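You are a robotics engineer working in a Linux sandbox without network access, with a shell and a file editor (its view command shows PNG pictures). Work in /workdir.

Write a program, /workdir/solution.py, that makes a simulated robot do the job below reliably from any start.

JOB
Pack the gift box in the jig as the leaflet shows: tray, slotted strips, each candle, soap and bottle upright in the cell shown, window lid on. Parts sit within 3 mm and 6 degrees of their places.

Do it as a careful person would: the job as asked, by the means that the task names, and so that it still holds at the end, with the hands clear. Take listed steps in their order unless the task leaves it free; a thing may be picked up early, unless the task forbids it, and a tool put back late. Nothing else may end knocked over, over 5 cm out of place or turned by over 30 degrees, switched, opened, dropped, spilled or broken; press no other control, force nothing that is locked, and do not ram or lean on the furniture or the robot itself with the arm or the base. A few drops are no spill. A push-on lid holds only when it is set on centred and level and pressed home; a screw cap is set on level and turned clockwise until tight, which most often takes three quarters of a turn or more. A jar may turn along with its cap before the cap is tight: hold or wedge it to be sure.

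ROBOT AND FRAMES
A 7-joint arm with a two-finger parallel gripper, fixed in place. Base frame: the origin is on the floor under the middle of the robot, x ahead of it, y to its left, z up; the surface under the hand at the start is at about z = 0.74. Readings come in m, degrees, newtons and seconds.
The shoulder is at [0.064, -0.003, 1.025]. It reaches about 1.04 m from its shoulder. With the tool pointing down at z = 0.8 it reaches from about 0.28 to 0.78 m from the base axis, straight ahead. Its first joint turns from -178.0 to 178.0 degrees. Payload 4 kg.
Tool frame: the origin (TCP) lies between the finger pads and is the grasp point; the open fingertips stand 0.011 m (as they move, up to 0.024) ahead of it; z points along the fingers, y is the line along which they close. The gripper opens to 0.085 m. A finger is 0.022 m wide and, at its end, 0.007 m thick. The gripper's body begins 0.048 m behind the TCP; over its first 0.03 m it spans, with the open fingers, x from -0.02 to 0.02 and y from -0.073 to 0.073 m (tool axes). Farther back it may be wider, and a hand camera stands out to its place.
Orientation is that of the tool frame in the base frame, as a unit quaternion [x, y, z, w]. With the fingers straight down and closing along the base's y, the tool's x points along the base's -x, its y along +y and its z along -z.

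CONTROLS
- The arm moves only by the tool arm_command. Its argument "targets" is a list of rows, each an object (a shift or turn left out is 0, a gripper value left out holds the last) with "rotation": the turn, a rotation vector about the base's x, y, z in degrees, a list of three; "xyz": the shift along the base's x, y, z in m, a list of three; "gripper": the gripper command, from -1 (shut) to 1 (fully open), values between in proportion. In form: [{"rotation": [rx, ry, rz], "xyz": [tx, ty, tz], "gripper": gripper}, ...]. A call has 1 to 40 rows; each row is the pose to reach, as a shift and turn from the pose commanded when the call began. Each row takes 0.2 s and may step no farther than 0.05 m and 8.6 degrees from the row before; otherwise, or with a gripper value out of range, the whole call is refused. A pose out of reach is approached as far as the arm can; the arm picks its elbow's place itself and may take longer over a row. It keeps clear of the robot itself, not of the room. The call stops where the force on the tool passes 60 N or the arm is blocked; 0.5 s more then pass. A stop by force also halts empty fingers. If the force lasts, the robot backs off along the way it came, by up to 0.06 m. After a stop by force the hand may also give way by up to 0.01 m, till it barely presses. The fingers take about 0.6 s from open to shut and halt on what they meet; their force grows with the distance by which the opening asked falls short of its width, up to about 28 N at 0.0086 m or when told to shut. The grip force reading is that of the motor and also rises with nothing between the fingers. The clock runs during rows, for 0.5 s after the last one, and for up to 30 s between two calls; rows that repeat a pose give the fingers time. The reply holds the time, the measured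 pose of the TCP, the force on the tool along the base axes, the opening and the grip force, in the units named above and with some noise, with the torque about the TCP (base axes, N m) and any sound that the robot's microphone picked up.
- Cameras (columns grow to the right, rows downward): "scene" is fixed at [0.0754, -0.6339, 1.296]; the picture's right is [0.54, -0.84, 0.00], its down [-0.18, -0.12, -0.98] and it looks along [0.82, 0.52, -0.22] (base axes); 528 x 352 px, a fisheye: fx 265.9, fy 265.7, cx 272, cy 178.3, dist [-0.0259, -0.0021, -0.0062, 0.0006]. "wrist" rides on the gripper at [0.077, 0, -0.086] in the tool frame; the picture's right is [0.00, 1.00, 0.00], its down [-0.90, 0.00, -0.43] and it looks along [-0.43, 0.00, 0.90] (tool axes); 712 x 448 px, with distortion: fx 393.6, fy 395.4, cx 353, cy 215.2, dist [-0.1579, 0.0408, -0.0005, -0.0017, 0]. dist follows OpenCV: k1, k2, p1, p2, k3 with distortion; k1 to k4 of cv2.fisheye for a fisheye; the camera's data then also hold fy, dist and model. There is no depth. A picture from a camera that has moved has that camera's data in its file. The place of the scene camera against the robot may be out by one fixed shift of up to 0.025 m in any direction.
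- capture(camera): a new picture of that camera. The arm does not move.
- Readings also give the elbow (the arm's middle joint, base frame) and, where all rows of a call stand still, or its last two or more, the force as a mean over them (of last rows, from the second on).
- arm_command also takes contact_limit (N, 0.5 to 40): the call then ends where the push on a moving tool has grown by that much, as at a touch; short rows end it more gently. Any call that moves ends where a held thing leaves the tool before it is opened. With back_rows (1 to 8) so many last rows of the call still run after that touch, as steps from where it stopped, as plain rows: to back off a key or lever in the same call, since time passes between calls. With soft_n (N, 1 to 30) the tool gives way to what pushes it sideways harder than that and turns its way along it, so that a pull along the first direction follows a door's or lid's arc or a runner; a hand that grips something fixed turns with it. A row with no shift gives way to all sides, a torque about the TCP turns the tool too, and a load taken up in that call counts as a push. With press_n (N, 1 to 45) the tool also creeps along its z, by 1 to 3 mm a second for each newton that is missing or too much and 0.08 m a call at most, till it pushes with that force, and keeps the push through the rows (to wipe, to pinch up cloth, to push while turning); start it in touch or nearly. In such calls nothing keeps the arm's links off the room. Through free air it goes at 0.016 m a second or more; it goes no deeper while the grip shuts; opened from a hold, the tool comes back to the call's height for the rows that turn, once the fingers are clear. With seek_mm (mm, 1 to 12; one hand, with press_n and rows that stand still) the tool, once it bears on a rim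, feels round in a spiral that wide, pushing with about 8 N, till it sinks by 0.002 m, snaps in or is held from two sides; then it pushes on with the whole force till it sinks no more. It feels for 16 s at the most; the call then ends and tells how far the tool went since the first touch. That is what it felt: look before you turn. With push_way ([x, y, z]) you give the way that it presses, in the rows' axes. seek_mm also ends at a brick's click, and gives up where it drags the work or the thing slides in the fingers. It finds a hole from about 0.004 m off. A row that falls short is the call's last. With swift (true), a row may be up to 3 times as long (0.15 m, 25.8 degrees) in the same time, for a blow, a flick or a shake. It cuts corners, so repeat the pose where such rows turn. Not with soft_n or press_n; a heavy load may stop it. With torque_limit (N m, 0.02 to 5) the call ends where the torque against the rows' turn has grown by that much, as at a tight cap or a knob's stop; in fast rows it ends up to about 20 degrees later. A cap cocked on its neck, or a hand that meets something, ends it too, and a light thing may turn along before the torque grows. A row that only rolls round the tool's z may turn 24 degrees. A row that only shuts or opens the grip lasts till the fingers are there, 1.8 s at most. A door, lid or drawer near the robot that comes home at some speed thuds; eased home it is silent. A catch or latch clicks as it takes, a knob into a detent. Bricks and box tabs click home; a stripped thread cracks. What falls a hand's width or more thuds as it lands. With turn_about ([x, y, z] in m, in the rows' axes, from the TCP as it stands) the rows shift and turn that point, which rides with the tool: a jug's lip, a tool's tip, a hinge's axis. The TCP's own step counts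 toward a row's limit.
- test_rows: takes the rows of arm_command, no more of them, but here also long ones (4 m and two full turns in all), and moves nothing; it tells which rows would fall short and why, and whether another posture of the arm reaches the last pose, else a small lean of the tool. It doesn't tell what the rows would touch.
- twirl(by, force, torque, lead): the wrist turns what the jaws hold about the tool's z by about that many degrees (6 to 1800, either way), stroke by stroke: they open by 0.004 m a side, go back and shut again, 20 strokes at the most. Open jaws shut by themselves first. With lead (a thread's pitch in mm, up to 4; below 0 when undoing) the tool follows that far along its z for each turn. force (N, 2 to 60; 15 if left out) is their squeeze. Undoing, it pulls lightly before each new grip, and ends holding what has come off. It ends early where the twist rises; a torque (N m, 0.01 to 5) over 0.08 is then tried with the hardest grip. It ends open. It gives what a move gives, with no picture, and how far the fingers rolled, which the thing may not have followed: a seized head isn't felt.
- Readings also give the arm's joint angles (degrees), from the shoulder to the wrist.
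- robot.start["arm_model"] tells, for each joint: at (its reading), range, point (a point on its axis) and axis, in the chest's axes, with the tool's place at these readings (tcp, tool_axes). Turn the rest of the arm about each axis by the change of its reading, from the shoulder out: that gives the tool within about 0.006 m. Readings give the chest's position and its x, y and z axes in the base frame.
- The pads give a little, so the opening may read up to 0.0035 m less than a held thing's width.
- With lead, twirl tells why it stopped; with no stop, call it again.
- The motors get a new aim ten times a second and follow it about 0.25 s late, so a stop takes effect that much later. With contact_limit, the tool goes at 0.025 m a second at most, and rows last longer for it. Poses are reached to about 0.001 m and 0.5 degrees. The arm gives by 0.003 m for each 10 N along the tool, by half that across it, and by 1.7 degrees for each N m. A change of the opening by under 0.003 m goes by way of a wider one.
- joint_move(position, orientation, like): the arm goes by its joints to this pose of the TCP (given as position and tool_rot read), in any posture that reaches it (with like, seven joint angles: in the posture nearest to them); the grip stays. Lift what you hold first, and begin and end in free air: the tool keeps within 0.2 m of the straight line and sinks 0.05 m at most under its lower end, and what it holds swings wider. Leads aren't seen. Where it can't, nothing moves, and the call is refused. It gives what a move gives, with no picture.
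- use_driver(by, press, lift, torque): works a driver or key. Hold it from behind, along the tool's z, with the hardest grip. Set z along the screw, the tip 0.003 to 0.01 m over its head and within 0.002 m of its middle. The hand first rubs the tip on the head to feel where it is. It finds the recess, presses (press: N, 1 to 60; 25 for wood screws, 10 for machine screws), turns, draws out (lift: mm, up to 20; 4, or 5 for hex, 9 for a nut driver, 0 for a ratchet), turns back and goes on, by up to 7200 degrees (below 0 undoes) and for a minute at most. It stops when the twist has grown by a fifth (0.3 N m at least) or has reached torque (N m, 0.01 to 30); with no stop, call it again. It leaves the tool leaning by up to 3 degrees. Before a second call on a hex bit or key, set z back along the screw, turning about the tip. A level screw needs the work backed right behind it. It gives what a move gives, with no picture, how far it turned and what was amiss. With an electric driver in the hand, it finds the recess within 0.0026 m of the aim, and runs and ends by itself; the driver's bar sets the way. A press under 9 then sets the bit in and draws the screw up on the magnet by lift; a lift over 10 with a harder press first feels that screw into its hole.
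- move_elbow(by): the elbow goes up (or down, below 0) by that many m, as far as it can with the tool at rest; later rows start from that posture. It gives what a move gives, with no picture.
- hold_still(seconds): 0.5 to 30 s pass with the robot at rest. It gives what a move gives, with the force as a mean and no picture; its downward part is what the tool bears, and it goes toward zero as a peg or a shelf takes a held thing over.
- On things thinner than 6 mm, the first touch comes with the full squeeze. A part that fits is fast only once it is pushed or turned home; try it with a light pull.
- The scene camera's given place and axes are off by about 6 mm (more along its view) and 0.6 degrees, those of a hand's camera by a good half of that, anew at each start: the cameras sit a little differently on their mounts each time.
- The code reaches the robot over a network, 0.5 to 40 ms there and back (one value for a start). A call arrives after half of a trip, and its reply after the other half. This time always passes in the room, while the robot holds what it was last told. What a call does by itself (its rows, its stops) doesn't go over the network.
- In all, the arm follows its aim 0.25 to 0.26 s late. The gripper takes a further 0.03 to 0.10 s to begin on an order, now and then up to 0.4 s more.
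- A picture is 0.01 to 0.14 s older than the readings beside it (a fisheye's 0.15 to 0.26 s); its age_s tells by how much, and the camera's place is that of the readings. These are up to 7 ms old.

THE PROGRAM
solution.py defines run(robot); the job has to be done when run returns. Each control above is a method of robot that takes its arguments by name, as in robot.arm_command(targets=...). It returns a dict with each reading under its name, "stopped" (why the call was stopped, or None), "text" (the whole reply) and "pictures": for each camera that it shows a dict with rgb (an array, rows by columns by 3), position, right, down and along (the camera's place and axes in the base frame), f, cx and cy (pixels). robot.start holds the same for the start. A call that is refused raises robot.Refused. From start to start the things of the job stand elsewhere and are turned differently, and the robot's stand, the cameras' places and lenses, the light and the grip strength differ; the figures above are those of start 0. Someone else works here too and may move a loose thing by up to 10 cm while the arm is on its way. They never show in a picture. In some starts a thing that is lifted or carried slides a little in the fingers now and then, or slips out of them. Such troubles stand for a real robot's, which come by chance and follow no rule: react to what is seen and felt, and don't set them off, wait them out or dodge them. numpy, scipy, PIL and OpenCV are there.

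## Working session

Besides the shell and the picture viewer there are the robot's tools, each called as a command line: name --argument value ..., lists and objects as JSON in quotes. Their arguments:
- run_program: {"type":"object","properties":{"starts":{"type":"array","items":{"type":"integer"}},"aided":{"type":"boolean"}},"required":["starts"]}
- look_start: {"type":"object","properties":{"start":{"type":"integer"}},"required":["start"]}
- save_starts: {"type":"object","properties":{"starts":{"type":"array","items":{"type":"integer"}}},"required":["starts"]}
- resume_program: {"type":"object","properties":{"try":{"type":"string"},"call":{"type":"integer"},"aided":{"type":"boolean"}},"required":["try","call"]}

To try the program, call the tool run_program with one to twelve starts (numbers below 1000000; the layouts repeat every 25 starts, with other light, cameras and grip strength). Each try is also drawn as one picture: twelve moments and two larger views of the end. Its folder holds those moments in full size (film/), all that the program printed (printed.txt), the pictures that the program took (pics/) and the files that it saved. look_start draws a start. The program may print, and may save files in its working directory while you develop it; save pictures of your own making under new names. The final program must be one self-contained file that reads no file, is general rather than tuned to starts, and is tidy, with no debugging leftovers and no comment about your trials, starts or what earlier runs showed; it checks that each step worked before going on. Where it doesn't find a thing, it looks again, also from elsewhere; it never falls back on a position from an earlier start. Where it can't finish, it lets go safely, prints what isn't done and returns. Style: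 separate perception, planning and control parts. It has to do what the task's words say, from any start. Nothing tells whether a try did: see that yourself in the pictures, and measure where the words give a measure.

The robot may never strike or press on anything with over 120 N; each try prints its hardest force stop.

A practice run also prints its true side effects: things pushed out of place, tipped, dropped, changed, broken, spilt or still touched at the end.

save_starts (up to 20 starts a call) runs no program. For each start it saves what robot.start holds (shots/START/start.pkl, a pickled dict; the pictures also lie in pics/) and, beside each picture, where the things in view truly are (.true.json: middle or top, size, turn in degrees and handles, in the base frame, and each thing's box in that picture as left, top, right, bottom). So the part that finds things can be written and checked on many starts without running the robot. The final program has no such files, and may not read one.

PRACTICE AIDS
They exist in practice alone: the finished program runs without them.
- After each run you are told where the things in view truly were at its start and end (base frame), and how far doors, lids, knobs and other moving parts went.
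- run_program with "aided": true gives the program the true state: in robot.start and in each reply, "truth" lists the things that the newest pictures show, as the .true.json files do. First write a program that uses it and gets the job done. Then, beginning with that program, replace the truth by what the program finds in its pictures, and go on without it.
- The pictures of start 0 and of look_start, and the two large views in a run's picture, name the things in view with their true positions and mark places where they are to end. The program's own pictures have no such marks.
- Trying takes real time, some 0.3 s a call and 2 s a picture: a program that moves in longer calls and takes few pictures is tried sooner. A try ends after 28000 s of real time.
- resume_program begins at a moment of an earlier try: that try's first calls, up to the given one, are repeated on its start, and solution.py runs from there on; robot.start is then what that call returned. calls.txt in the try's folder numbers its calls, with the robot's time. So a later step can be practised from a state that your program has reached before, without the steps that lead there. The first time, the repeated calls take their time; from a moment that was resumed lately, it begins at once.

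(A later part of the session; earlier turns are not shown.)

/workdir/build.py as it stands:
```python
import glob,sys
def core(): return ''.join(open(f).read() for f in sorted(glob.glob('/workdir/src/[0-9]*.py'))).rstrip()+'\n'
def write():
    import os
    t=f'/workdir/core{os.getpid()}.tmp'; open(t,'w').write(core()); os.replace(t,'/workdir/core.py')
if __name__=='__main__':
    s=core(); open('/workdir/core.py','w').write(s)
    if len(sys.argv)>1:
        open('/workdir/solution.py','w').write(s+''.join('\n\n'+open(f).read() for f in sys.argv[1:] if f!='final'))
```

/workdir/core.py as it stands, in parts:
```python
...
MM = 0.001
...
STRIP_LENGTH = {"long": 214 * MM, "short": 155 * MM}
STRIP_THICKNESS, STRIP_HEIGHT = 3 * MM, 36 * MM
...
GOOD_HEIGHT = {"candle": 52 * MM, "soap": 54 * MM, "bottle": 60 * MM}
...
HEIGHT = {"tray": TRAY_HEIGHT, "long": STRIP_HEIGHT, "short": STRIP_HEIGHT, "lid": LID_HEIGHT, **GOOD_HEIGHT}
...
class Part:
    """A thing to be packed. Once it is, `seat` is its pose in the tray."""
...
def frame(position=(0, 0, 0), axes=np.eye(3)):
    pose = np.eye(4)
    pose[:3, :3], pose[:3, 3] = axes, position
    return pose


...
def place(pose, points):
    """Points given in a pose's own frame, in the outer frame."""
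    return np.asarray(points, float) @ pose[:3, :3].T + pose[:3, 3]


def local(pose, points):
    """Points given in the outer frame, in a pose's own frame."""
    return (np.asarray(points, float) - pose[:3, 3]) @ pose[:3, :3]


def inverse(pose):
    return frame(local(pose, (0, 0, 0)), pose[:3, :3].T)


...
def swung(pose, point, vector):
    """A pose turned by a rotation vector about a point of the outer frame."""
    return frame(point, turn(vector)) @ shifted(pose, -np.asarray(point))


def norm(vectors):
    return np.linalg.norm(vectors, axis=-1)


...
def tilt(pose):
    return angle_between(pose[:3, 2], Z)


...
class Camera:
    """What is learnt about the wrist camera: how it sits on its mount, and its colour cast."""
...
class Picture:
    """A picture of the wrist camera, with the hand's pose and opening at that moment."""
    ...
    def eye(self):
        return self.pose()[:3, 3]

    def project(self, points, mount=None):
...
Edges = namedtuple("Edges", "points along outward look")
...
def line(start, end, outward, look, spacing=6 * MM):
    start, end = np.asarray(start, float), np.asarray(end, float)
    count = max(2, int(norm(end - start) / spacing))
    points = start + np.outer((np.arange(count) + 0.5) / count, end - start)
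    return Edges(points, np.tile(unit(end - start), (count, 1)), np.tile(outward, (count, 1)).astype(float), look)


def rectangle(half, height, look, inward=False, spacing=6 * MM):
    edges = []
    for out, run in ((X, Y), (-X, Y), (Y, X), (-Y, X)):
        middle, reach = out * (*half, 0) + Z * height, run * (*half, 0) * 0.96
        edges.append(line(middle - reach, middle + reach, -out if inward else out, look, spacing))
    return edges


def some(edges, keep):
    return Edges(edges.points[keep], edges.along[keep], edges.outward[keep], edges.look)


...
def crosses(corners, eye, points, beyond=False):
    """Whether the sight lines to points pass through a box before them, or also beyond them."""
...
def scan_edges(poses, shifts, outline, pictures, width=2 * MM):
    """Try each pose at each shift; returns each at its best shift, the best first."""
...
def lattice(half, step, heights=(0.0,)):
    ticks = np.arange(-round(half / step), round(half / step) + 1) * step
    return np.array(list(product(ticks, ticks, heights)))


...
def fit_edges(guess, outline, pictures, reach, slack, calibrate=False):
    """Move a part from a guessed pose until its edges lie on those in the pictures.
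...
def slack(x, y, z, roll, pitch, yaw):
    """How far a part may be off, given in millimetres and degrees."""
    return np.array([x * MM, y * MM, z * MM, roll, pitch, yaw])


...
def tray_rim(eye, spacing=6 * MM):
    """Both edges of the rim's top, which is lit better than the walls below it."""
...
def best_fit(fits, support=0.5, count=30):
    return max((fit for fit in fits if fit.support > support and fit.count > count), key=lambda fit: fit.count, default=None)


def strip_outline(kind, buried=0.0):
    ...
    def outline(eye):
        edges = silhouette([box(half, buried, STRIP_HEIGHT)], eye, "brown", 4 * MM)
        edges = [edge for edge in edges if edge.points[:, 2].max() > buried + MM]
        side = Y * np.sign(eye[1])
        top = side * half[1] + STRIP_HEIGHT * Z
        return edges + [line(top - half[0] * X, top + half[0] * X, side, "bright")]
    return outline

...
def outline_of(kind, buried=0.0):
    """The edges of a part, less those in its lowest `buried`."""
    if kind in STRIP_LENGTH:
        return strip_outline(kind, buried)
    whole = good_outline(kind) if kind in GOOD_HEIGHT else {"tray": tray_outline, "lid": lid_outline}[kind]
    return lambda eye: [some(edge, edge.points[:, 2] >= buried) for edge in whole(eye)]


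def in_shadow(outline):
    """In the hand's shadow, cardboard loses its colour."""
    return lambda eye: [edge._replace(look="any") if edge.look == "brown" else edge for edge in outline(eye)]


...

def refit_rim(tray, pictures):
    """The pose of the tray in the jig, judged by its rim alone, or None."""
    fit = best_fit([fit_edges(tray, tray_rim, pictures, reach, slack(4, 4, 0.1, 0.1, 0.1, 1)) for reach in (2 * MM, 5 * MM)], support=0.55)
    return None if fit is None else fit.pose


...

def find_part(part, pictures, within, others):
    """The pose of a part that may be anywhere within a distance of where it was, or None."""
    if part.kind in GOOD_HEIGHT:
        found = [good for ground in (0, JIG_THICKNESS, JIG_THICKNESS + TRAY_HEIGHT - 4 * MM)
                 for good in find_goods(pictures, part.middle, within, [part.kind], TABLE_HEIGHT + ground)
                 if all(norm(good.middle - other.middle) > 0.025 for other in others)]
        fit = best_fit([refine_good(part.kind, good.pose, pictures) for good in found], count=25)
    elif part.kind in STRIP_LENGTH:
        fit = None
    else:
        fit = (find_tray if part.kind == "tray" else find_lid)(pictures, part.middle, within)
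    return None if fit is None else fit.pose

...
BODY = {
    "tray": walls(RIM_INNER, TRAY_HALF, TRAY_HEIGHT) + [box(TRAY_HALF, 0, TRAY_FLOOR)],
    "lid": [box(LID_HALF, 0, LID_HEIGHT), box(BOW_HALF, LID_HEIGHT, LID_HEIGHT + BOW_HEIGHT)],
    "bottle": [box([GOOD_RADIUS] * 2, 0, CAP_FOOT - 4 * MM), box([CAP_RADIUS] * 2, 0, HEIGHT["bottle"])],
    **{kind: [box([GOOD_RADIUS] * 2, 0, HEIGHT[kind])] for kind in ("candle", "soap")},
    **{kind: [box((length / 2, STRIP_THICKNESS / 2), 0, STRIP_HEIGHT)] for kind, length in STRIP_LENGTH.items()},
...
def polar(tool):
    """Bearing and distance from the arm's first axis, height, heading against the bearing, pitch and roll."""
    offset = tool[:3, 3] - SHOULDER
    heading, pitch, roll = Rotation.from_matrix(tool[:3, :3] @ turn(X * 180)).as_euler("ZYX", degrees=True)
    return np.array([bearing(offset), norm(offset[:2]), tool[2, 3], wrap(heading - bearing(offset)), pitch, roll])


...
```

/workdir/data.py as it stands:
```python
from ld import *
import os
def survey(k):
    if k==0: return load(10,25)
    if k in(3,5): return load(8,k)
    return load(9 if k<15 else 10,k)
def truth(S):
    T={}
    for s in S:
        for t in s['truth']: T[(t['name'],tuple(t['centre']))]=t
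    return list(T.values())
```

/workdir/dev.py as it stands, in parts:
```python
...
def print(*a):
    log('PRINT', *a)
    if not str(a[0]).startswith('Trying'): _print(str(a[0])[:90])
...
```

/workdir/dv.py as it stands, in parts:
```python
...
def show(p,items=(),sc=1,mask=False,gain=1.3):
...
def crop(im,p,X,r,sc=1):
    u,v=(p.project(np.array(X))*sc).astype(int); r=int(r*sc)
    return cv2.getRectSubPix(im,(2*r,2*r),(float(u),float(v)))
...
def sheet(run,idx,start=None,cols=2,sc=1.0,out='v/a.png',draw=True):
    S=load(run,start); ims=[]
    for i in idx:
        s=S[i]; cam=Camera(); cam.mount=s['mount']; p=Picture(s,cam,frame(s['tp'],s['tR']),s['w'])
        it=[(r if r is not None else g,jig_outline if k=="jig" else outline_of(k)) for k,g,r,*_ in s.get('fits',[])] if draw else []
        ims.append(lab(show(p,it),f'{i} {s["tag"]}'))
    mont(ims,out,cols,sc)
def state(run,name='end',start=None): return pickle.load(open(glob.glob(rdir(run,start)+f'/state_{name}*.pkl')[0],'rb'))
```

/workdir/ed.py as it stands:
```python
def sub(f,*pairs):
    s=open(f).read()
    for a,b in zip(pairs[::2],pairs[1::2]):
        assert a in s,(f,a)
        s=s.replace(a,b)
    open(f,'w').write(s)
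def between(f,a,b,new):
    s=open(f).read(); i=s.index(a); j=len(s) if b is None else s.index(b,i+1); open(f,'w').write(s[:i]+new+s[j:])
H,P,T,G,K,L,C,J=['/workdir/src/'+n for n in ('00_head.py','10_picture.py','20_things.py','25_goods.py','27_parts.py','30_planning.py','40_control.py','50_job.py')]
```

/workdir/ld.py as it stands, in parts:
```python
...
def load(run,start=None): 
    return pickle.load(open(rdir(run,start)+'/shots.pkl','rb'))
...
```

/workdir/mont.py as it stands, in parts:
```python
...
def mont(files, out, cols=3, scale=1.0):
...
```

```bash
cd /workdir && cat > tt.py <<'E'
"tt.py RUN START [kinds]: estimate minus truth, in jig axes"
from dv import *
import sys
NM={'tray':'kraft tray','long':'long strip','short':'short strip','candle':'green candle','soap':'pink soap','bottle':'oil bottle','lid':'window lid'}
def errs(run,start):
    for i,s in enumerate(load(run,start)):
        for k,g,r,name in s.get('fits',[]):
            if k not in NM or not s['truth']: continue
            p=Part(k,g if r is None else r); T=[t for t in s['truth'] if NM[k].split()[-1] in t['name'] and (k not in STRIP_LENGTH or k in t['name'])]
            if not T: continue
            t=min(T,key=lambda t:norm(p.middle-t['centre']))
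            yield i,s,k,name,r,(p.middle-t['centre'])@s['jig'][:3,:3]*1000,t,p
if __name__=='__main__':
    for i,s,k,name,r,e,t,p in errs(int(sys.argv[1]),int(sys.argv[2])):
        if not sys.argv[3:] or k in sys.argv[3:]: print(i,s['tag'].split('>')[-1],name,k,'NONE' if r is None else '',e.round(1),'true',(local(s['jig'],t['centre'])*1000).round(1),'tilt',t['tilt'],round(tilt(p.pose),1))
E
python3 tt.py 22 37; python3 tt.py 22 29; python3 tt.py 22 26 tray long short; grep -n "def lower_onto" -A22 src_v1/50_job.py
```

```text
11 spot refit tray  [-0.8  0.  -0.3] true [310.7  91.4  12. ] tilt 0 0.6
12 carry refit_held tray  [-0.7  0.2 -0.5] true [ 2.4 -0.8 95. ] tilt 1 0.2
13 measure_jig refit tray  [-0.6  0.1  0.2] true [-0.4  0.6 20. ] tilt 0 0.2
14 spot refit long  [1.3 0.5 0.4] true [-315.2  -49.2    8. ] tilt 0 0.1
15 carry refit_held long  [-3.4  0.2  1.1] true [-0.6 28.2 96. ] tilt 0 0.5
15 carry refit_rim tray  [0.6 0.3 0.1] true [ 0.1  0.6 20. ] tilt 0 0.1
16 carry refit_held long  [-2.2 -0.4  3.6] true [-313.1  -56.9   84. ] tilt 3 0.3
17 carry refit_held long  [-0.4 -1.9 75.2] true [-315.9  -54.1   16. ] tilt 0 0.1
18 carry refit_held long  [-3.   0.1 -1.1] true [ 2.2 28.2 98. ] tilt 0 0.3
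18 carry refit_rim tray  [ 0.5 -0.6 -0. ] true [ 0.8  1.3 20. ] tilt 0 0.1
19 carry refit_held long  [-1.5  0.  -0.1] true [-312.4  -54.8   90. ] tilt 0 0.0
20 carry refit_held long  [-1.3  0.3 -0.9] true [-319.5  -60.5   94. ] tilt 0 0.2
21 carry refit_held long  [-4.5  0.5 -0.3] true [ 2.9 27.5 97. ] tilt 0 0.2
21 carry refit_rim tray  [ 0.8  0.4 -0.1] true [ 1.5  0.6 20. ] tilt 0 0.1
22 carry refit_held long  [-1.9  0.   0.6] true [-309.6  -57.6   90. ] tilt 1 0.1
23 carry refit_held long  [-4.2  0.2 -0.5] true [ 4.3 24.7 98. ] tilt 1 0.4
23 carry refit_rim tray  [ 0.4  0.1 -0.1] true [ 1.5  0.6 20. ] tilt 0 0.1
24 carry refit_held long  [-1.5  0.1  0.1] true [-312.4  -56.2   91. ] tilt 1 0.1
25 carry refit_held long  [-3.5  0.4 -0.2] true [ 1.5 26.1 94. ] tilt 0 0.4
25 carry refit_rim tray  [ 0.3  0.9 -0.1] true [ 1.5 -0.8 20. ] tilt 0 0.1
26 carry refit_held long  [-1.   0.6  0.2] true [-313.8  -56.2   88. ] tilt 0 0.3
27 carry refit_held long  [-4.2 -0.2 -0.1] true [ 4.3 26.1 97. ] tilt 0 0.2
27 carry refit_rim tray  [ 0.2 -0.4 -0. ] true [ 1.5  0.6 20. ] tilt 0 0.1
11 spot refit tray  [ 1.   0.1 -1.4] true [326.7 183.6  12. ] tilt 3 2.9
12 carry refit_held tray  [0.5 1.2 3.7] true [-1.2 -0.2 93. ] tilt 3 0.1
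11 spot refit tray  [-0.2  0.3  0.1] true [322.6  99.5  12. ] tilt 0 0.5
12 carry refit_held tray  [0.8 0.8 0.4] true [-0.5 -0.4 96. ] tilt 0 0.2
13 measure_jig refit tray  [1.1 0.4 0.1] true [-0.5  0.6 20. ] tilt 0 0.3
14 spot refit long  [0.2 0.4 0.3] true [-298.6  -45.5    8. ] tilt 0 0.1
15 carry refit_held long  [-1.3  0.4  1. ] true [-0.5 27.5 97. ] tilt 0 0.6
15 carry refit_rim tray  [-0.2  0.4  0.2] true [-0.5  0.5 20. ] tilt 0 0.3
16 spot refit long  [1.2 0.1 0.3] true [-297.6  -78.5    8. ] tilt 0 0.1
17 carry refit_held long  [0.2 0.1 0.7] true [ -0.6 -25.5  95. ] tilt 0 0.5
17 carry refit_rim tray  [0.  0.2 0.1] true [-2.5  0.5 20. ] tilt 0 0.3
18 spot refit short  [0.2 0.4 0.3] true [-296.6 -111.5    8. ] tilt 0 0.4
19 carry refit_held short  [ 0.9  0.5 -0.1] true [-56.5  -0.5  97. ] tilt 0 0.4
19 carry refit_rim tray  [0.9 0.9 0.1] true [-2.5  0.5 20. ] tilt 0 0.2
20 spot refit short  [-0.2  0.5  0.3] true [-295.6 -144.5    8. ] tilt 0 0.3
21 carry refit_held short  [0.8 0.1 0.6] true [-0.5  0.5 98. ] tilt 0 0.7
21 carry refit_rim tray  [0.7 1.3 0.1] true [-1.5  0.5 20. ] tilt 0 0.2
22 spot refit short  [0.1 0.7 0.2] true [-294.6 -177.5    8. ] tilt 0 0.1
23 carry refit_held short  [ 1.6  0.6 -0. ] true [51.5  2.5 98. ] tilt 1 0.5
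23 carry refit_rim tray  [0.7 1.2 0.2] true [-1.5  1.5 20. ] tilt 0 0.1
24 measure_jig refit tray  [ 1.2  0.2 -0.1] true [-1.5  1.5 20. ] tilt 0 0.2
26 carry refit_rim tray  [ 1.3  1.3 -0.1] true [-1.1  0.6 20. ] tilt 0 0.2
27 pack_good refit_rim tray  [ 1.3  1.4 -0. ] true [-1.1  0.6 20. ] tilt 0 0.2
28 pack_good refit_rim tray  [ 1.1  1.5 -0. ] true [-1.1  0.6 20. ] tilt 0 0.2
30 carry refit_rim tray  [ 1.2  1.2 -0. ] true [-1.1  0.6 20. ] tilt 0 0.3
31 pack_good refit_rim tray  [1.3 1.3 0. ] true [-1.1  0.6 20. ] tilt 0 0.3
32 pack_good refit_rim tray  [ 1.   1.4 -0. ] true [-1.1  0.6 20. ] tilt 0 0.3
34 carry refit_rim tray  [ 1.4  0.8 -0. ] true [-1.1  0.6 20. ] tilt 0 0.3
35 pack_good refit_rim tray  [ 1.3  1.2 -0. ] true [-1.1  0.6 20. ] tilt 0 0.3
36 pack_good refit_rim tray  [ 1.2  1.3 -0. ] true [-1.1  0.6 20. ] tilt 0 0.3
38 carry refit_rim tray  [ 1.7  1.  -0. ] true [-1.1  0.6 20. ] tilt 0 0.3
39 pack_good refit_rim tray  [ 1.5  1.1 -0. ] true [-1.1  0.6 20. ] tilt 0 0.3
40 pack_good refit_rim tray  [ 1.3  1.2 -0. ] true [-1.1  0.6 20. ] tilt 0 0.3
42 carry refit_rim tray  [0.8 1.2 0.1] true [-1.1  0.6 20. ] tilt 0 0.3
43 pack_good refit_rim tray  [0.7 1.2 0.1] true [-1.1  0.6 20. ] tilt 0 0.4
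44 pack_good refit_rim tray  [0.8 0.9 0.1] true [-1.1  0.6 20. ] tilt 0 0.4
46 carry refit_rim tray  [0.9 1.4 0.1] true [-1.1  0.6 20. ] tilt 0 0.3
47 pack_good refit_rim tray  [1.1 1.3 0.1] true [-1.1  0.6 20. ] tilt 0 0.4
48 pack_good refit_rim tray  [1.2 1.4 0.1] true [-1.1  0.6 20. ] tilt 0 0.3
50 carry refit_rim tray  [4.8 0.8 0.1] true [-1.1  0.6 20. ] tilt 0 0.3
51 pack_good refit_rim tray  [6.1 0.8 0. ] true [-1.1  0.6 20. ] tilt 0 0.3
53 carry refit_rim tray  [1.5 1.6 0. ] true [-1.1  0.6 20. ] tilt 0 0.3
54 pack_good refit_rim tray  [ 1.1  1.1 -0. ] true [-1.1  0.6 20. ] tilt 0 0.2
58 carry refit_rim tray  [ 1.   1.2 -0. ] true [-1.1  0.6 20. ] tilt 0 0.2
59 pack_good refit_rim tray  [ 1.1  1.1 -0. ] true [-1.1  0.6 20. ] tilt 0 0.2
60 pack_good refit_rim tray  [ 1.1  1.1 -0. ] true [-1.1  0.6 20. ] tilt 0 0.2
62 carry refit_rim tray  [ 1.   1.3 -0. ] true [-1.1  0.6 20. ] tilt 0 0.2
63 pack_good refit_rim tray  [0.7 1.2 0.1] true [-1.1  0.6 20. ] tilt 0 0.2
65 carry refit_rim tray  [1.2 1.1 0. ] true [-1.1  0.6 20. ] tilt 0 0.2
66 pack_good refit_rim tray  [1.2 1.  0.1] true [-1.1  0.6 20. ] tilt 0 0.2
67 pack_good refit_rim tray  [1.  1.1 0.1] true [-1.1  0.6 20. ] tilt 0 0.2
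71 carry refit_rim tray  [1.1 1.  0.1] true [-1.1  0.6 20. ] tilt 0 0.2
72 pack_good refit_rim tray  [1.2 1.4 0.1] true [-1.1  0.6 20. ] tilt 0 0.2
73 pack_good refit_rim tray  [1.2 0.9 0.1] true [-1.1  0.6 20. ] tilt 0 0.2
77 carry refit_rim tray  [1.2 1.2 0.1] true [-1.1  0.6 20. ] tilt 0 0.2
78 pack_good refit_rim tray  [1.1 1.  0.1] true [-1.1  0.6 20. ] tilt 0 0.2
79 pack_good refit_rim tray  [1.1 1.1 0.1] true [-1.1  0.6 20. ] tilt 0 0.2
83 carry refit_rim tray  [0.5 0.9 0.2] true [-1.1  0.6 20. ] tilt 0 0.2
84 pack_good refit_rim tray  [0.5 0.6 0.2] true [-1.1  0.6 20. ] tilt 0 0.2
88 carry refit_rim tray  [0.9 0.8 0.2] true [-1.1  0.6 20. ] tilt 0 0.2
89 pack_good refit_rim tray  [0.6 0.8 0.2] true [-1.1  0.6 20. ] tilt 0 0.2
93 carry refit_rim tray  [1.1 1.  0.2] true [-1.1  0.6 20. ] tilt 0 0.2
94 pack_good refit_rim tray  [1.2 1.  0.1] true [-1.1  0.6 20. ] tilt 0 0.1
98 carry refit_rim tray  [1.  0.7 0.2] true [-1.1  0.6 20. ] tilt 0 0.1
99 pack_good refit_rim tray  [0.7 0.7 0.1] true [-1.1  0.6 20. ] tilt 0 0.2
103 carry refit_rim tray  [1.1 1.1 0.2] true [-1.1  0.6 20. ] tilt 0 0.2
104 pack_good refit_rim tray  [1.2 1.  0.2] true [-1.1  0.6 20. ] tilt 0 0.2
184:    def lower_onto(self, goal, entry, force):
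185-        """Lower the held part into a close fit that begins `entry` above its goal."""
186-        hand, above = self.hand, self.carrying(raised(goal, entry + 4 * MM))
187-        for _ in range(ATTEMPTS):
188-            hand.go(above)
189-            hand.settle(above, 0.8 * MM)
190-            if hand.feel(self.carrying(raised(goal, entry - 7 * MM)), 2.0, step=6 * MM) < 3 * MM and not hand.stopped:
191-                hand.feel(self.carrying(raised(goal, -4 * MM)), force, step=6 * MM, soft_n=1.0)
192-                return
193-        raise Trouble(f"the {self.held.kind} does not go in")
194-
195-    def measure_tray(self):
196-        pose = refit(self.tray, [self.view_bench(0, 0, 0.26, spin=polar(self.hand.aim)[3])])
197-        if pose is None:
198-            raise Trouble("the tray was not seen")
199-        self.tray.pose = min(likenesses(Part("tray", pose)), key=lambda pose: apart(pose, self.jig)[1])
200-
201-    def pack_strip(self, strip, seat):
202-        if not self.held:
203-            self.pick(strip, self.tray.pose @ seat)
204-        else:
205-            self.measure_tray_from_here()
206-        goal = self.carry(self.tray.pose @ seat)
```

```bash
cd /workdir && python3 - <<'E'
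from dv import *
S=load(22,37); ims=[]
for i in (15,21,22):
    s=S[i]; cam=Camera(); cam.mount=s['mount']; p=Picture(s,cam,frame(s['tp'],s['tR']),s['w'])
    k,g,r,_=s['fits'][0]
    end=place(r,(.107,0,.03))
    print(p.project(end[None]), polar(p.tool), local(r,p.eye))
    im=show(p,[(r,outline_of(k))],sc=3,gain=1.8); ims.append(crop(im,p,end,70,3)); ims.append(crop(show(p,[],sc=3,gain=1.8),p,end,70,3))
mont(ims[::2]+ims[1::2],'v/a.png',3,1.0)
sheet(22,[12],29,1,1.3,'v/b.png')
E
```

```text
[[349.4704  96.6875]] [  56.8007    0.6793    0.8817 -101.7773   14.4923   -0.01  ] [ 0.1437 -0.001   0.1135]
[[348.8403  91.2419]] [  56.6946    0.6783    0.8811 -102.215    14.881    -0.2918] [ 0.1425 -0.0012  0.1137]
[[348.7686  80.0025]] [  82.9122    0.7322    0.8749 -130.1405   15.1539   -0.1255] [ 0.1399 -0.0012  0.1137]
```

View /workdir/v/a.png

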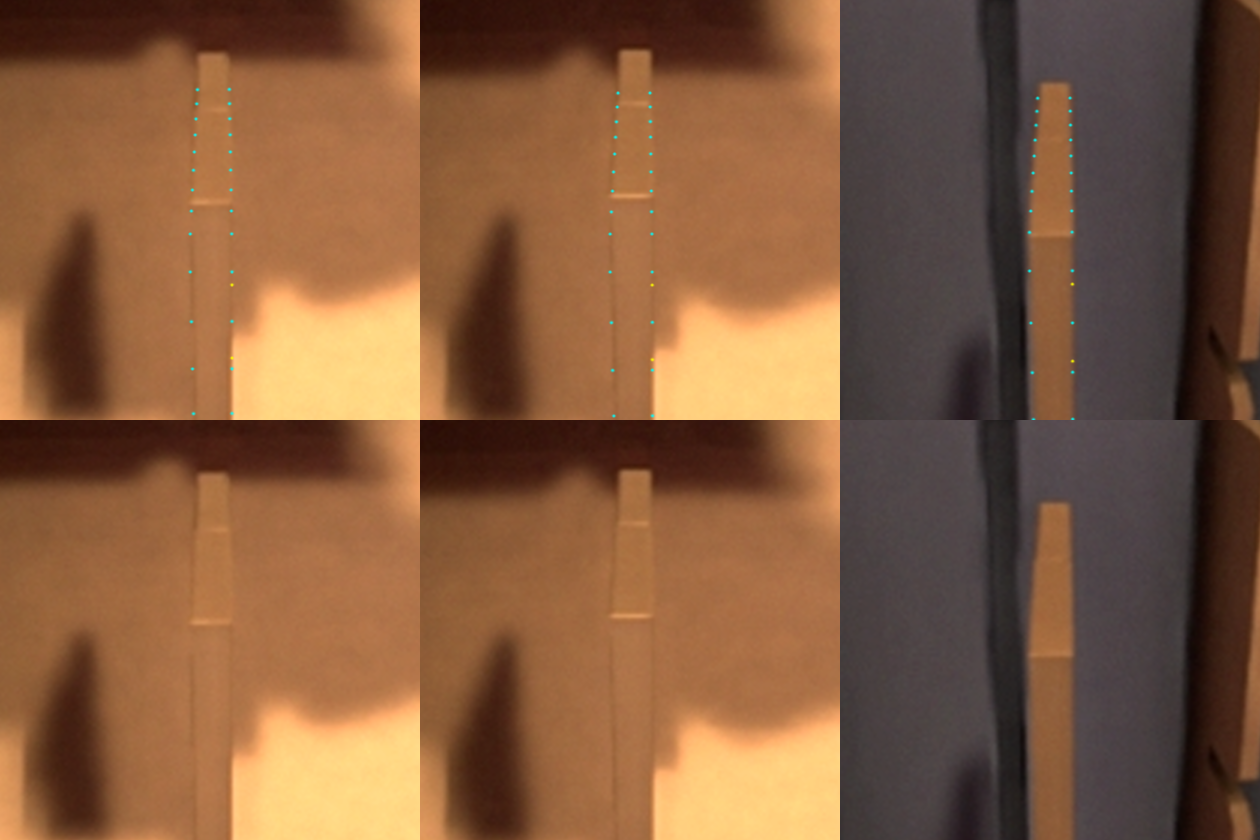

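View /workdir/v/b.png

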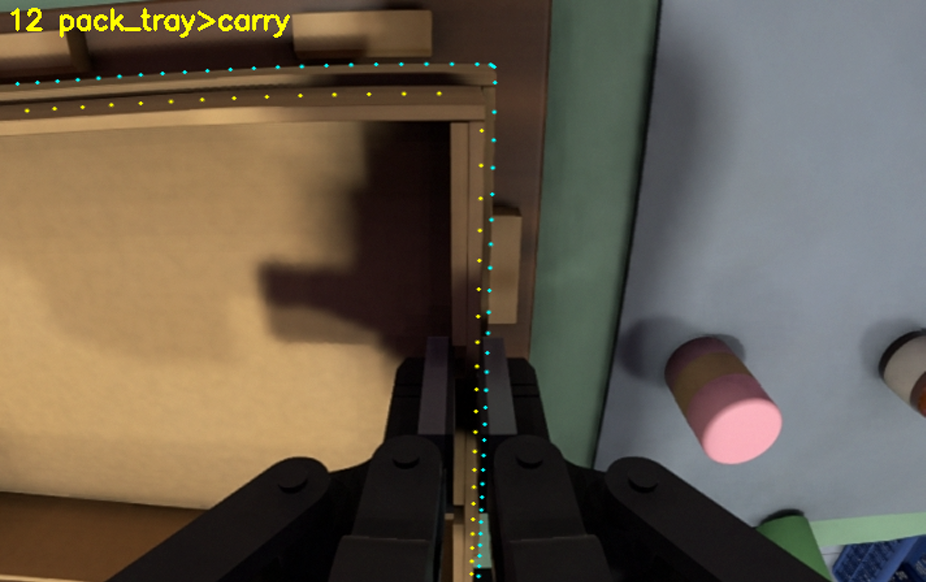

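```bash
cd /workdir && python3 tt.py 22 26 candle soap bottle | grep -v ' spot ' | head -42 | cut -d' ' -f1,3- ; grep -B3 -A1 'ended early' runs/022_start37/log.txt | tail -8 | cut -c1-200; python3 - <<'E'
from dv import *
sheet(22,[50,51,54,55],26,2,0.95)
E
```

```text
26 refit_held soap  [ 1.1  0.8 -1.1] true [-78.9  52.8 106. ] tilt 0 0.1
27 refit_in_cell soap  [ 1.  -0.1 -0.4] true [-78.9  53.8  31. ] tilt 0 0.2
28 refit_in_cell soap  [ 1.5 -0.  -0.4] true [-79.9  55.8  31. ] tilt 0 0.2
30 refit_held candle  [-0.4  2.2  0.5] true [-24.9  53.6 105. ] tilt 0 0.1
31 refit_in_cell candle  [ 1.8 -0.3 -0.3] true [-24.9  53.6  30. ] tilt 0 0.3
32 refit_in_cell candle  [ 0.   0.7 -0.4] true [-26.9  54.6  30. ] tilt 0 0.3
34 refit_held bottle  [0.6 1.1 0.8] true [ 28.1  52.5 108. ] tilt 0 0.5
35 refit_in_cell bottle  [ 0.6  0.6 -0.2] true [28.1 53.5 34. ] tilt 0 0.3
36 refit_in_cell bottle  [ 1.3  1.5 -0.2] true [26.1 54.5 34. ] tilt 0 0.3
38 refit_held soap  [0.1 1.6 1.2] true [ 81.1  55.3 106. ] tilt 1 0.5
39 refit_in_cell soap  [ 0.8  0.2 -0.1] true [83.1 53.3 31. ] tilt 0 0.3
40 refit_in_cell soap  [ 1.2  0.6 -0.1] true [80.1 54.4 31. ] tilt 0 0.3
42 refit_held bottle  [-1.3  1.9  1.1] true [-78.1   0.8 105. ] tilt 1 1.2
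43 refit_in_cell bottle  [ 1.4  0.6 -0.1] true [-77.1  -0.2  34. ] tilt 0 0.4
44 refit_in_cell bottle  [ 0.3 -0.4 -0.2] true [-80.1   2.8  34. ] tilt 0 0.4
46 refit_held soap  [ 53.6 -53.8  76.1] true [-79.9  55.8  31. ] tilt 0 1.9
47 refit_in_cell soap  [ 55.2 -54.6   0.1] true [-79.9  55.8  31. ] tilt 0 0.4
48 refit_in_cell soap  [ 54.4 -53.    0. ] true [-79.9  55.8  31. ] tilt 0 0.3
50 refit_held candle  [0.5 0.8 0.3] true [ 25.9   1.5 105. ] tilt 0 0.2
51 refit_in_cell candle  [ 0.1  0.6 -0. ] true [30.9  1.5 30. ] tilt 0 0.3
53 refit_held bottle  [-1.4  1.7  1.4] true [ 83.9   0.3 110. ] tilt 2 1.6
54 refit_in_cell bottle NONE [-2.4  0.2  0.1] true [81.9  1.3 34. ] tilt 0 0.2
56 find_part bottle  [ 1.7  0.1 -3.6] true [81.9  1.3 34. ] tilt 0 0.8
58 refit_held bottle  [ 2.5  0.5 -4.1] true [ 78.9   1.4 114. ] tilt 1 0.2
59 refit_in_cell bottle  [0.6 1.5 0. ] true [75.9 -0.6 34. ] tilt 0 0.2
60 refit_in_cell bottle  [0.7 0.  0. ] true [78.9  1.4 34. ] tilt 0 0.2
62 refit_held candle  [1.8 0.6 0.5] true [-79.2 -49.2 106. ] tilt 0 0.3
63 refit_in_cell candle  [0.4 0.7 0. ] true [-79.2 -51.2  30. ] tilt 0 0.2
65 refit_held bottle  [ 56.5 -54.8  76.2] true [-80.1   2.8  34. ] tilt 0 0.3
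66 refit_in_cell bottle  [ 55.8 -54.3   0.1] true [-80.1   2.8  34. ] tilt 0 0.2
67 refit_in_cell bottle NONE [ 53.5 -54.1   0.2] true [-80.1   2.8  34. ] tilt 0 0.2
69 find_part bottle  [ 54.9 -54.2  -5.1] true [-80.1   2.8  34. ] tilt 0 0.3
71 refit_held bottle  [ 55.  -53.5  75.7] true [-80.1   2.8  34. ] tilt 0 0.2
72 refit_in_cell bottle  [ 52.5 -52.1   0.2] true [-80.1   2.8  34. ] tilt 0 0.2
73 refit_in_cell bottle NONE [ 53.7 -54.3   0.2] true [-80.1   2.8  34. ] tilt 0 0.2
75 find_part bottle  [ 56.  -53.5  -4.8] true [-80.1   2.8  34. ] tilt 0 0.2
77 refit_held bottle  [ 50.4 -51.9  82.4] true [-80.1   2.8  34. ] tilt 0 1.8
78 refit_in_cell bottle  [ 56.5 -54.9   0.2] true [-80.1   2.8  34. ] tilt 0 0.2
79 refit_in_cell bottle NONE [ 53.7 -54.1   0.3] true [-80.1   2.8  34. ] tilt 0 0.2
81 find_part bottle  [ 54.7 -54.6  -3.5] true [-80.1   2.8  34. ] tilt 0 0.7
83 refit_held bottle  [ 49.6 -53.9  79.4] true [-80.1   2.8  34. ] tilt 0 2.2
84 refit_in_cell bottle NONE [ 53.1 -54.6   0.3] true [-80.1   2.8  34. ] tilt 0 0.2
#71 t98 pack_strip>square_strip>carry>travel n4 e[-0.1 0.5 -0.2] 0.2 p[-271.1 -57.7 121.3] F[0.6 -0.1 -0.3] M[0.01 -0. -0.03] w7.3 
--
#99 t129 pack_strip>square_strip>grip n1 e[-2.1 0.8 -4.9] 0.4 p[-272.6 -58. 45.6] F[0.1 0.3 0.8] M[-0.02 0.02 0.02] w6.2 
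#100 t130 pack_strip>square_strip>grip n1 e[-0. 0. -0.1] 0.1 p[-272.6 -58. 45.7] F[0.3 0.3 -0.3] M[0.03 0.02 0.01] w2.8 
#101 t134 pack_strip>carry>travel n14 e[3.2 -0.1 8.5] 0.3 p[44.6 27.5 118.2] F[0.1 -0.1 0.8] M[-0.01 -0.01 0. ] w2.8 
TROUBLE a move ended early (None) | pack_strip>carry>travel
PRINT Trying again: a move ended early (None).
#102 t137 pack_strip>square_strip>carry>travel n11 e[-3.8 3.7 -1.5] 0.2 p[-276.8 -61.6 123.8] F[-1. 0.2 0.4] M[0.03 0.02 -0.03] w2.8 
```

View /workdir/v/a.png

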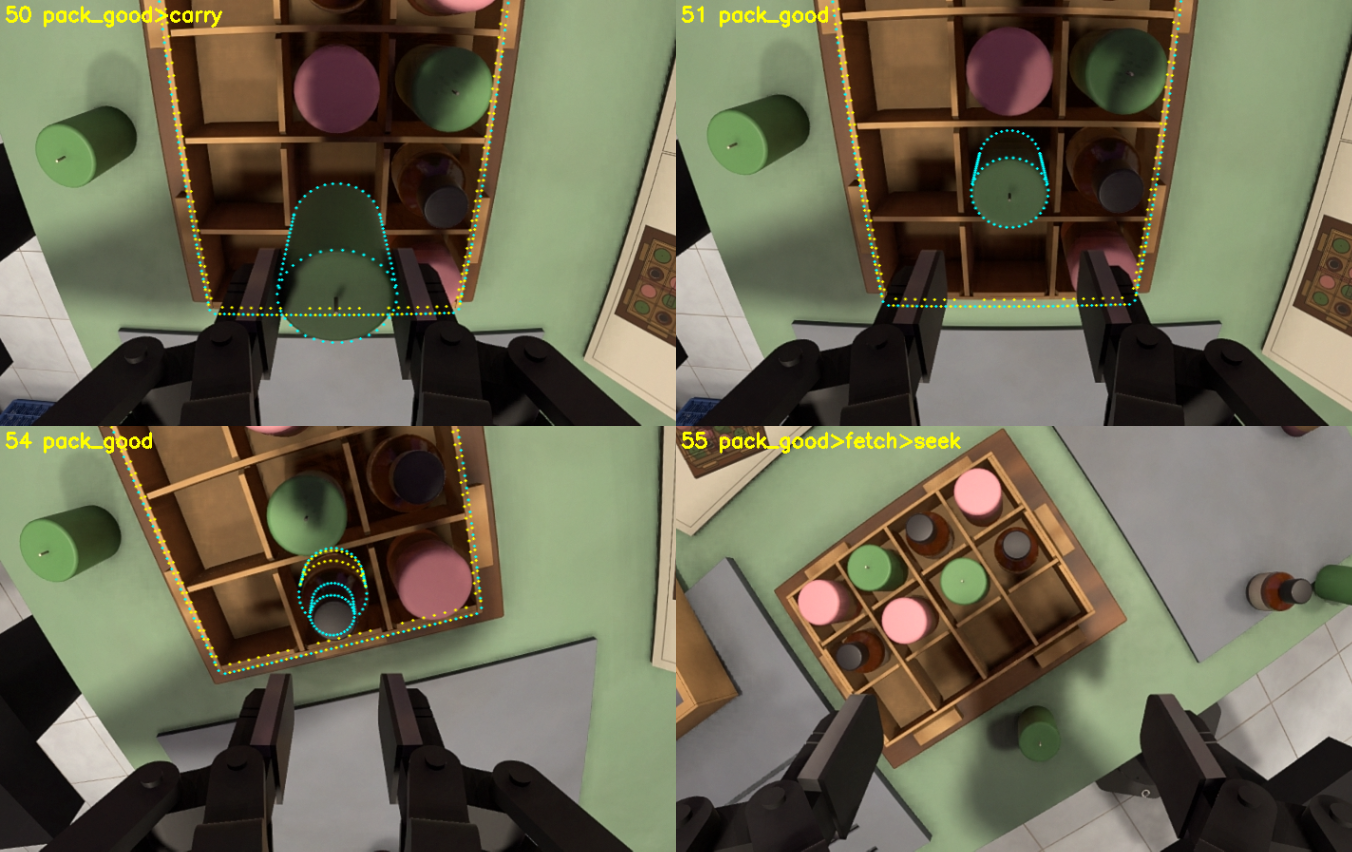

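```bash
cd /workdir && python3 - <<'E'
from ed import *
sub(T,'''        edges = [edge for edge in edges if edge.points[:, 2].max() > buried + MM]
        side = Y * np.sign(eye[1])
        top = side * half[1] + STRIP_HEIGHT * Z
        return edges + [line(top - half[0] * X, top + half[0] * X, side, "bright")]
''','''        edges = [edge for edge in edges if not buried or edge.points[:, 2].max() > buried + MM]
        creases = rectangle(half, STRIP_HEIGHT, "bright")
        return edges + [edge for edge in creases if (eye - edge.points[0]) @ edge.outward[0] > 0 and eye[2] > STRIP_HEIGHT]
''')
between(K,'def refit_rim(','def find_part(','''def uncovered(outline, pose, covers):
    """An outline less what other parts hide of it."""
    def visible(eye):
        edges = outline(eye)
        for cover in covers:
            for corners in BODY[cover.kind]:
                into = inverse(cover.pose) @ pose
                edges = [some(edge, ~crosses(corners, place(into, eye), place(into, edge.points))) for edge in edges]
        return edges
    return visible


def refit_rim(tray, pictures, strips, goods):
    """The pose of the tray in the jig, judged by its rim and the tops of the strips in it, or None."""
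    tops = []
    for strip in strips:
        for edge in rectangle((STRIP_LENGTH[strip.kind] / 2, STRIP_THICKNESS / 2), STRIP_HEIGHT, "bright", spacing=12 * MM)[2:]:
            tops.append(Edges(place(strip.seat, edge.points), *(way @ strip.seat[:3, :3].T for way in edge[1:3]), edge.look))
    outline = uncovered(lambda eye: tray_rim(eye) + tops, tray, goods)
    fit = best_fit([fit_edges(tray, outline, pictures, reach, slack(4, 4, 0.1, 0.1, 0.1, 1)) for reach in (2 * MM, 5 * MM)], support=0.5)
    return None if fit is None else fit.pose


def refit_in_cell(part, pictures):
    """The pose of a good that stands upright in its cell, of which only the top shows, or None."""
    outline = outline_of(part.kind, HEIGHT[part.kind] - 10 * MM)
    guess, = scan_edges([part.pose], lattice(7.5 * MM, 1.5 * MM), outline, pictures)
    fit = best_fit([fit_edges(guess, outline, pictures, 2 * MM, slack(3, 3, 0.3, 0.1, 0.1, 0.01))], support=0.45, count=12)
    return None if fit is None else fit.pose


def refit_held(part, picture):
    """The pose of a part between the pads: as it was taken, unless it has clearly slid or swivelled."""
    tool, whole = picture.tool, in_shadow(outline_of(part.kind))
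    pivot = local(part.pose, tool[:3, 3])
    pose, across = part.pose @ frame(pivot), np.abs(part.pose[:3, :3].T @ tool[:3, 1]) > 0.7

    def outline(eye):
        return [edge._replace(points=edge.points - pivot) for edge in whole(eye + pivot)]

    loose = slack(*np.where(across, 0.3, 4), *np.where(across, 3, 0.5))
    tight = np.minimum(loose, slack(4, 4, 0.3, 0.2, 0.2, 0.5))
    slides, swivels = lattice(12 * MM, 2 * MM) @ tool[:3, [0, 2, 1]].T, range(-20, 21, 4)
    if part.kind in GOOD_HEIGHT:
        loose[5], tight = 0.01, slack(0.3, 0.3, 0.3, 0.2, 0.2, 0.01)
    elif part.kind in STRIP_LENGTH:
        loose, slides, swivels = tight, np.outer(np.arange(-14, 15) * MM, part.pose[:3, 0]), [0]
    elif part.kind == "tray":
        loose[3:5], tight[3:5] = 3, 1.5
    guesses = scan_edges([swung(pose, tool[:3, 3], tool[:3, 1] * angle) for angle in swivels], slides, outline, [picture], MM)
    taken = max((fit_edges(pose, outline, [picture], reach, tight) for reach in (1.5 * MM, 5 * MM)), key=lambda fit: fit.count)
    slid = best_fit([fit_edges(guess, outline, [picture], 2 * MM, loose) for guess in guesses[:3]], count=1.3 * taken.count + 3)
    return (slid.pose if slid else taken.pose if taken.support > 0.4 else pose) @ frame(-pivot)


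''')
E
cat > t3.py <<'E'
"replay refit_held on past runs"
from tt import *
import glob,re
def pic(s,cast):
    cam=Camera(); cam.mount=s['mount']; cam.cast=cast; return Picture(s,cam,frame(s['tp'],s['tR']),s['w'])
def runs(a=16):
    for d in sorted(glob.glob('runs/*_start*')):
        r,st=map(int,re.findall(r'\d+',d)[:2])
        if r>=a and os.path.exists(d+'/state_end.pkl') and os.path.exists(d+'/shots.pkl'): yield r,st
def near(s,p):
    T=[t for t in s['truth'] or [] if NM[p.kind].split()[-1] in t['name'] and (p.kind not in STRIP_LENGTH or p.kind in t['name'])]
    t=min(T,key=lambda t:norm(p.middle-t['centre']),default=None)
    return t if t and norm(p.middle-t['centre'])<.015 else None
if __name__=='__main__':
    E={}
    for r,st in runs():
        cast=state(r,'end',st)['cast']
        for i,s in enumerate(load(r,st)):
            for k,g,res,*n in s.get('fits',[])[:1]:
                if s['tag'].endswith('carry') and k in sys.argv[1:] and (not n or n[0]=='refit_held') and s['w']<.007+.04*(k in GOOD_HEIGHT or k=='lid'):
                    p=Part(k,refit_held(Part(k,g),pic(s,cast))); t=near(s,p)
                    if t:
                        e=(p.middle-t['centre'])@p.pose[:3,:3]*1000; e0=(Part(k,g).middle-t['centre'])@p.pose[:3,:3]*1000; E.setdefault(k,[]).append([*e,*e0])
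                        if k=='tray' or norm(e)>2.5: print(r,st,i,k,e.round(1),'guess',e0.round(1),t['tilt'],round(tilt(p.pose),1),round(polar(pic(s,cast).tool)[4]))
    for k,v in E.items(): v=np.array(v); print(k,len(v),np.median(v,0).round(2),v.std(0).round(2))
E
time python3 t3.py tray long short
```

```text
22 26 12 tray [-0.4 -0.9  1.7] guess [-1.2 -0.8  0.4] 0 1.4 0
22 29 12 tray [0.6 1.6 3. ] guess [0.2 1.4 3.8] 3 1.8 0
22 37 12 tray [-0.8  0.  -1.3] guess [-1.7  0.6 -0.5] 1 1.0 0
22 37 16 long [-2.  -0.5  3.6] guess [-4.1 -0.3  3.6] 3 0.3 15
tray 3 [-0.44  0.05  1.65 -1.21  0.56  0.42] [0.62 1.03 1.79 0.8  0.89 1.84]
long 14 [-0.81  0.05 -0.02 -1.86  0.54 -0.  ] [0.45 0.31 1.12 1.79 0.54 1.12]
short 3 [ 0.46 -0.9  -0.03 -0.21 -1.1  -0.02] [0.24 0.37 0.3  0.2  0.39 0.3 ]
real	0m3.007s
user	0m1.293s
sys	0m0.345s
```

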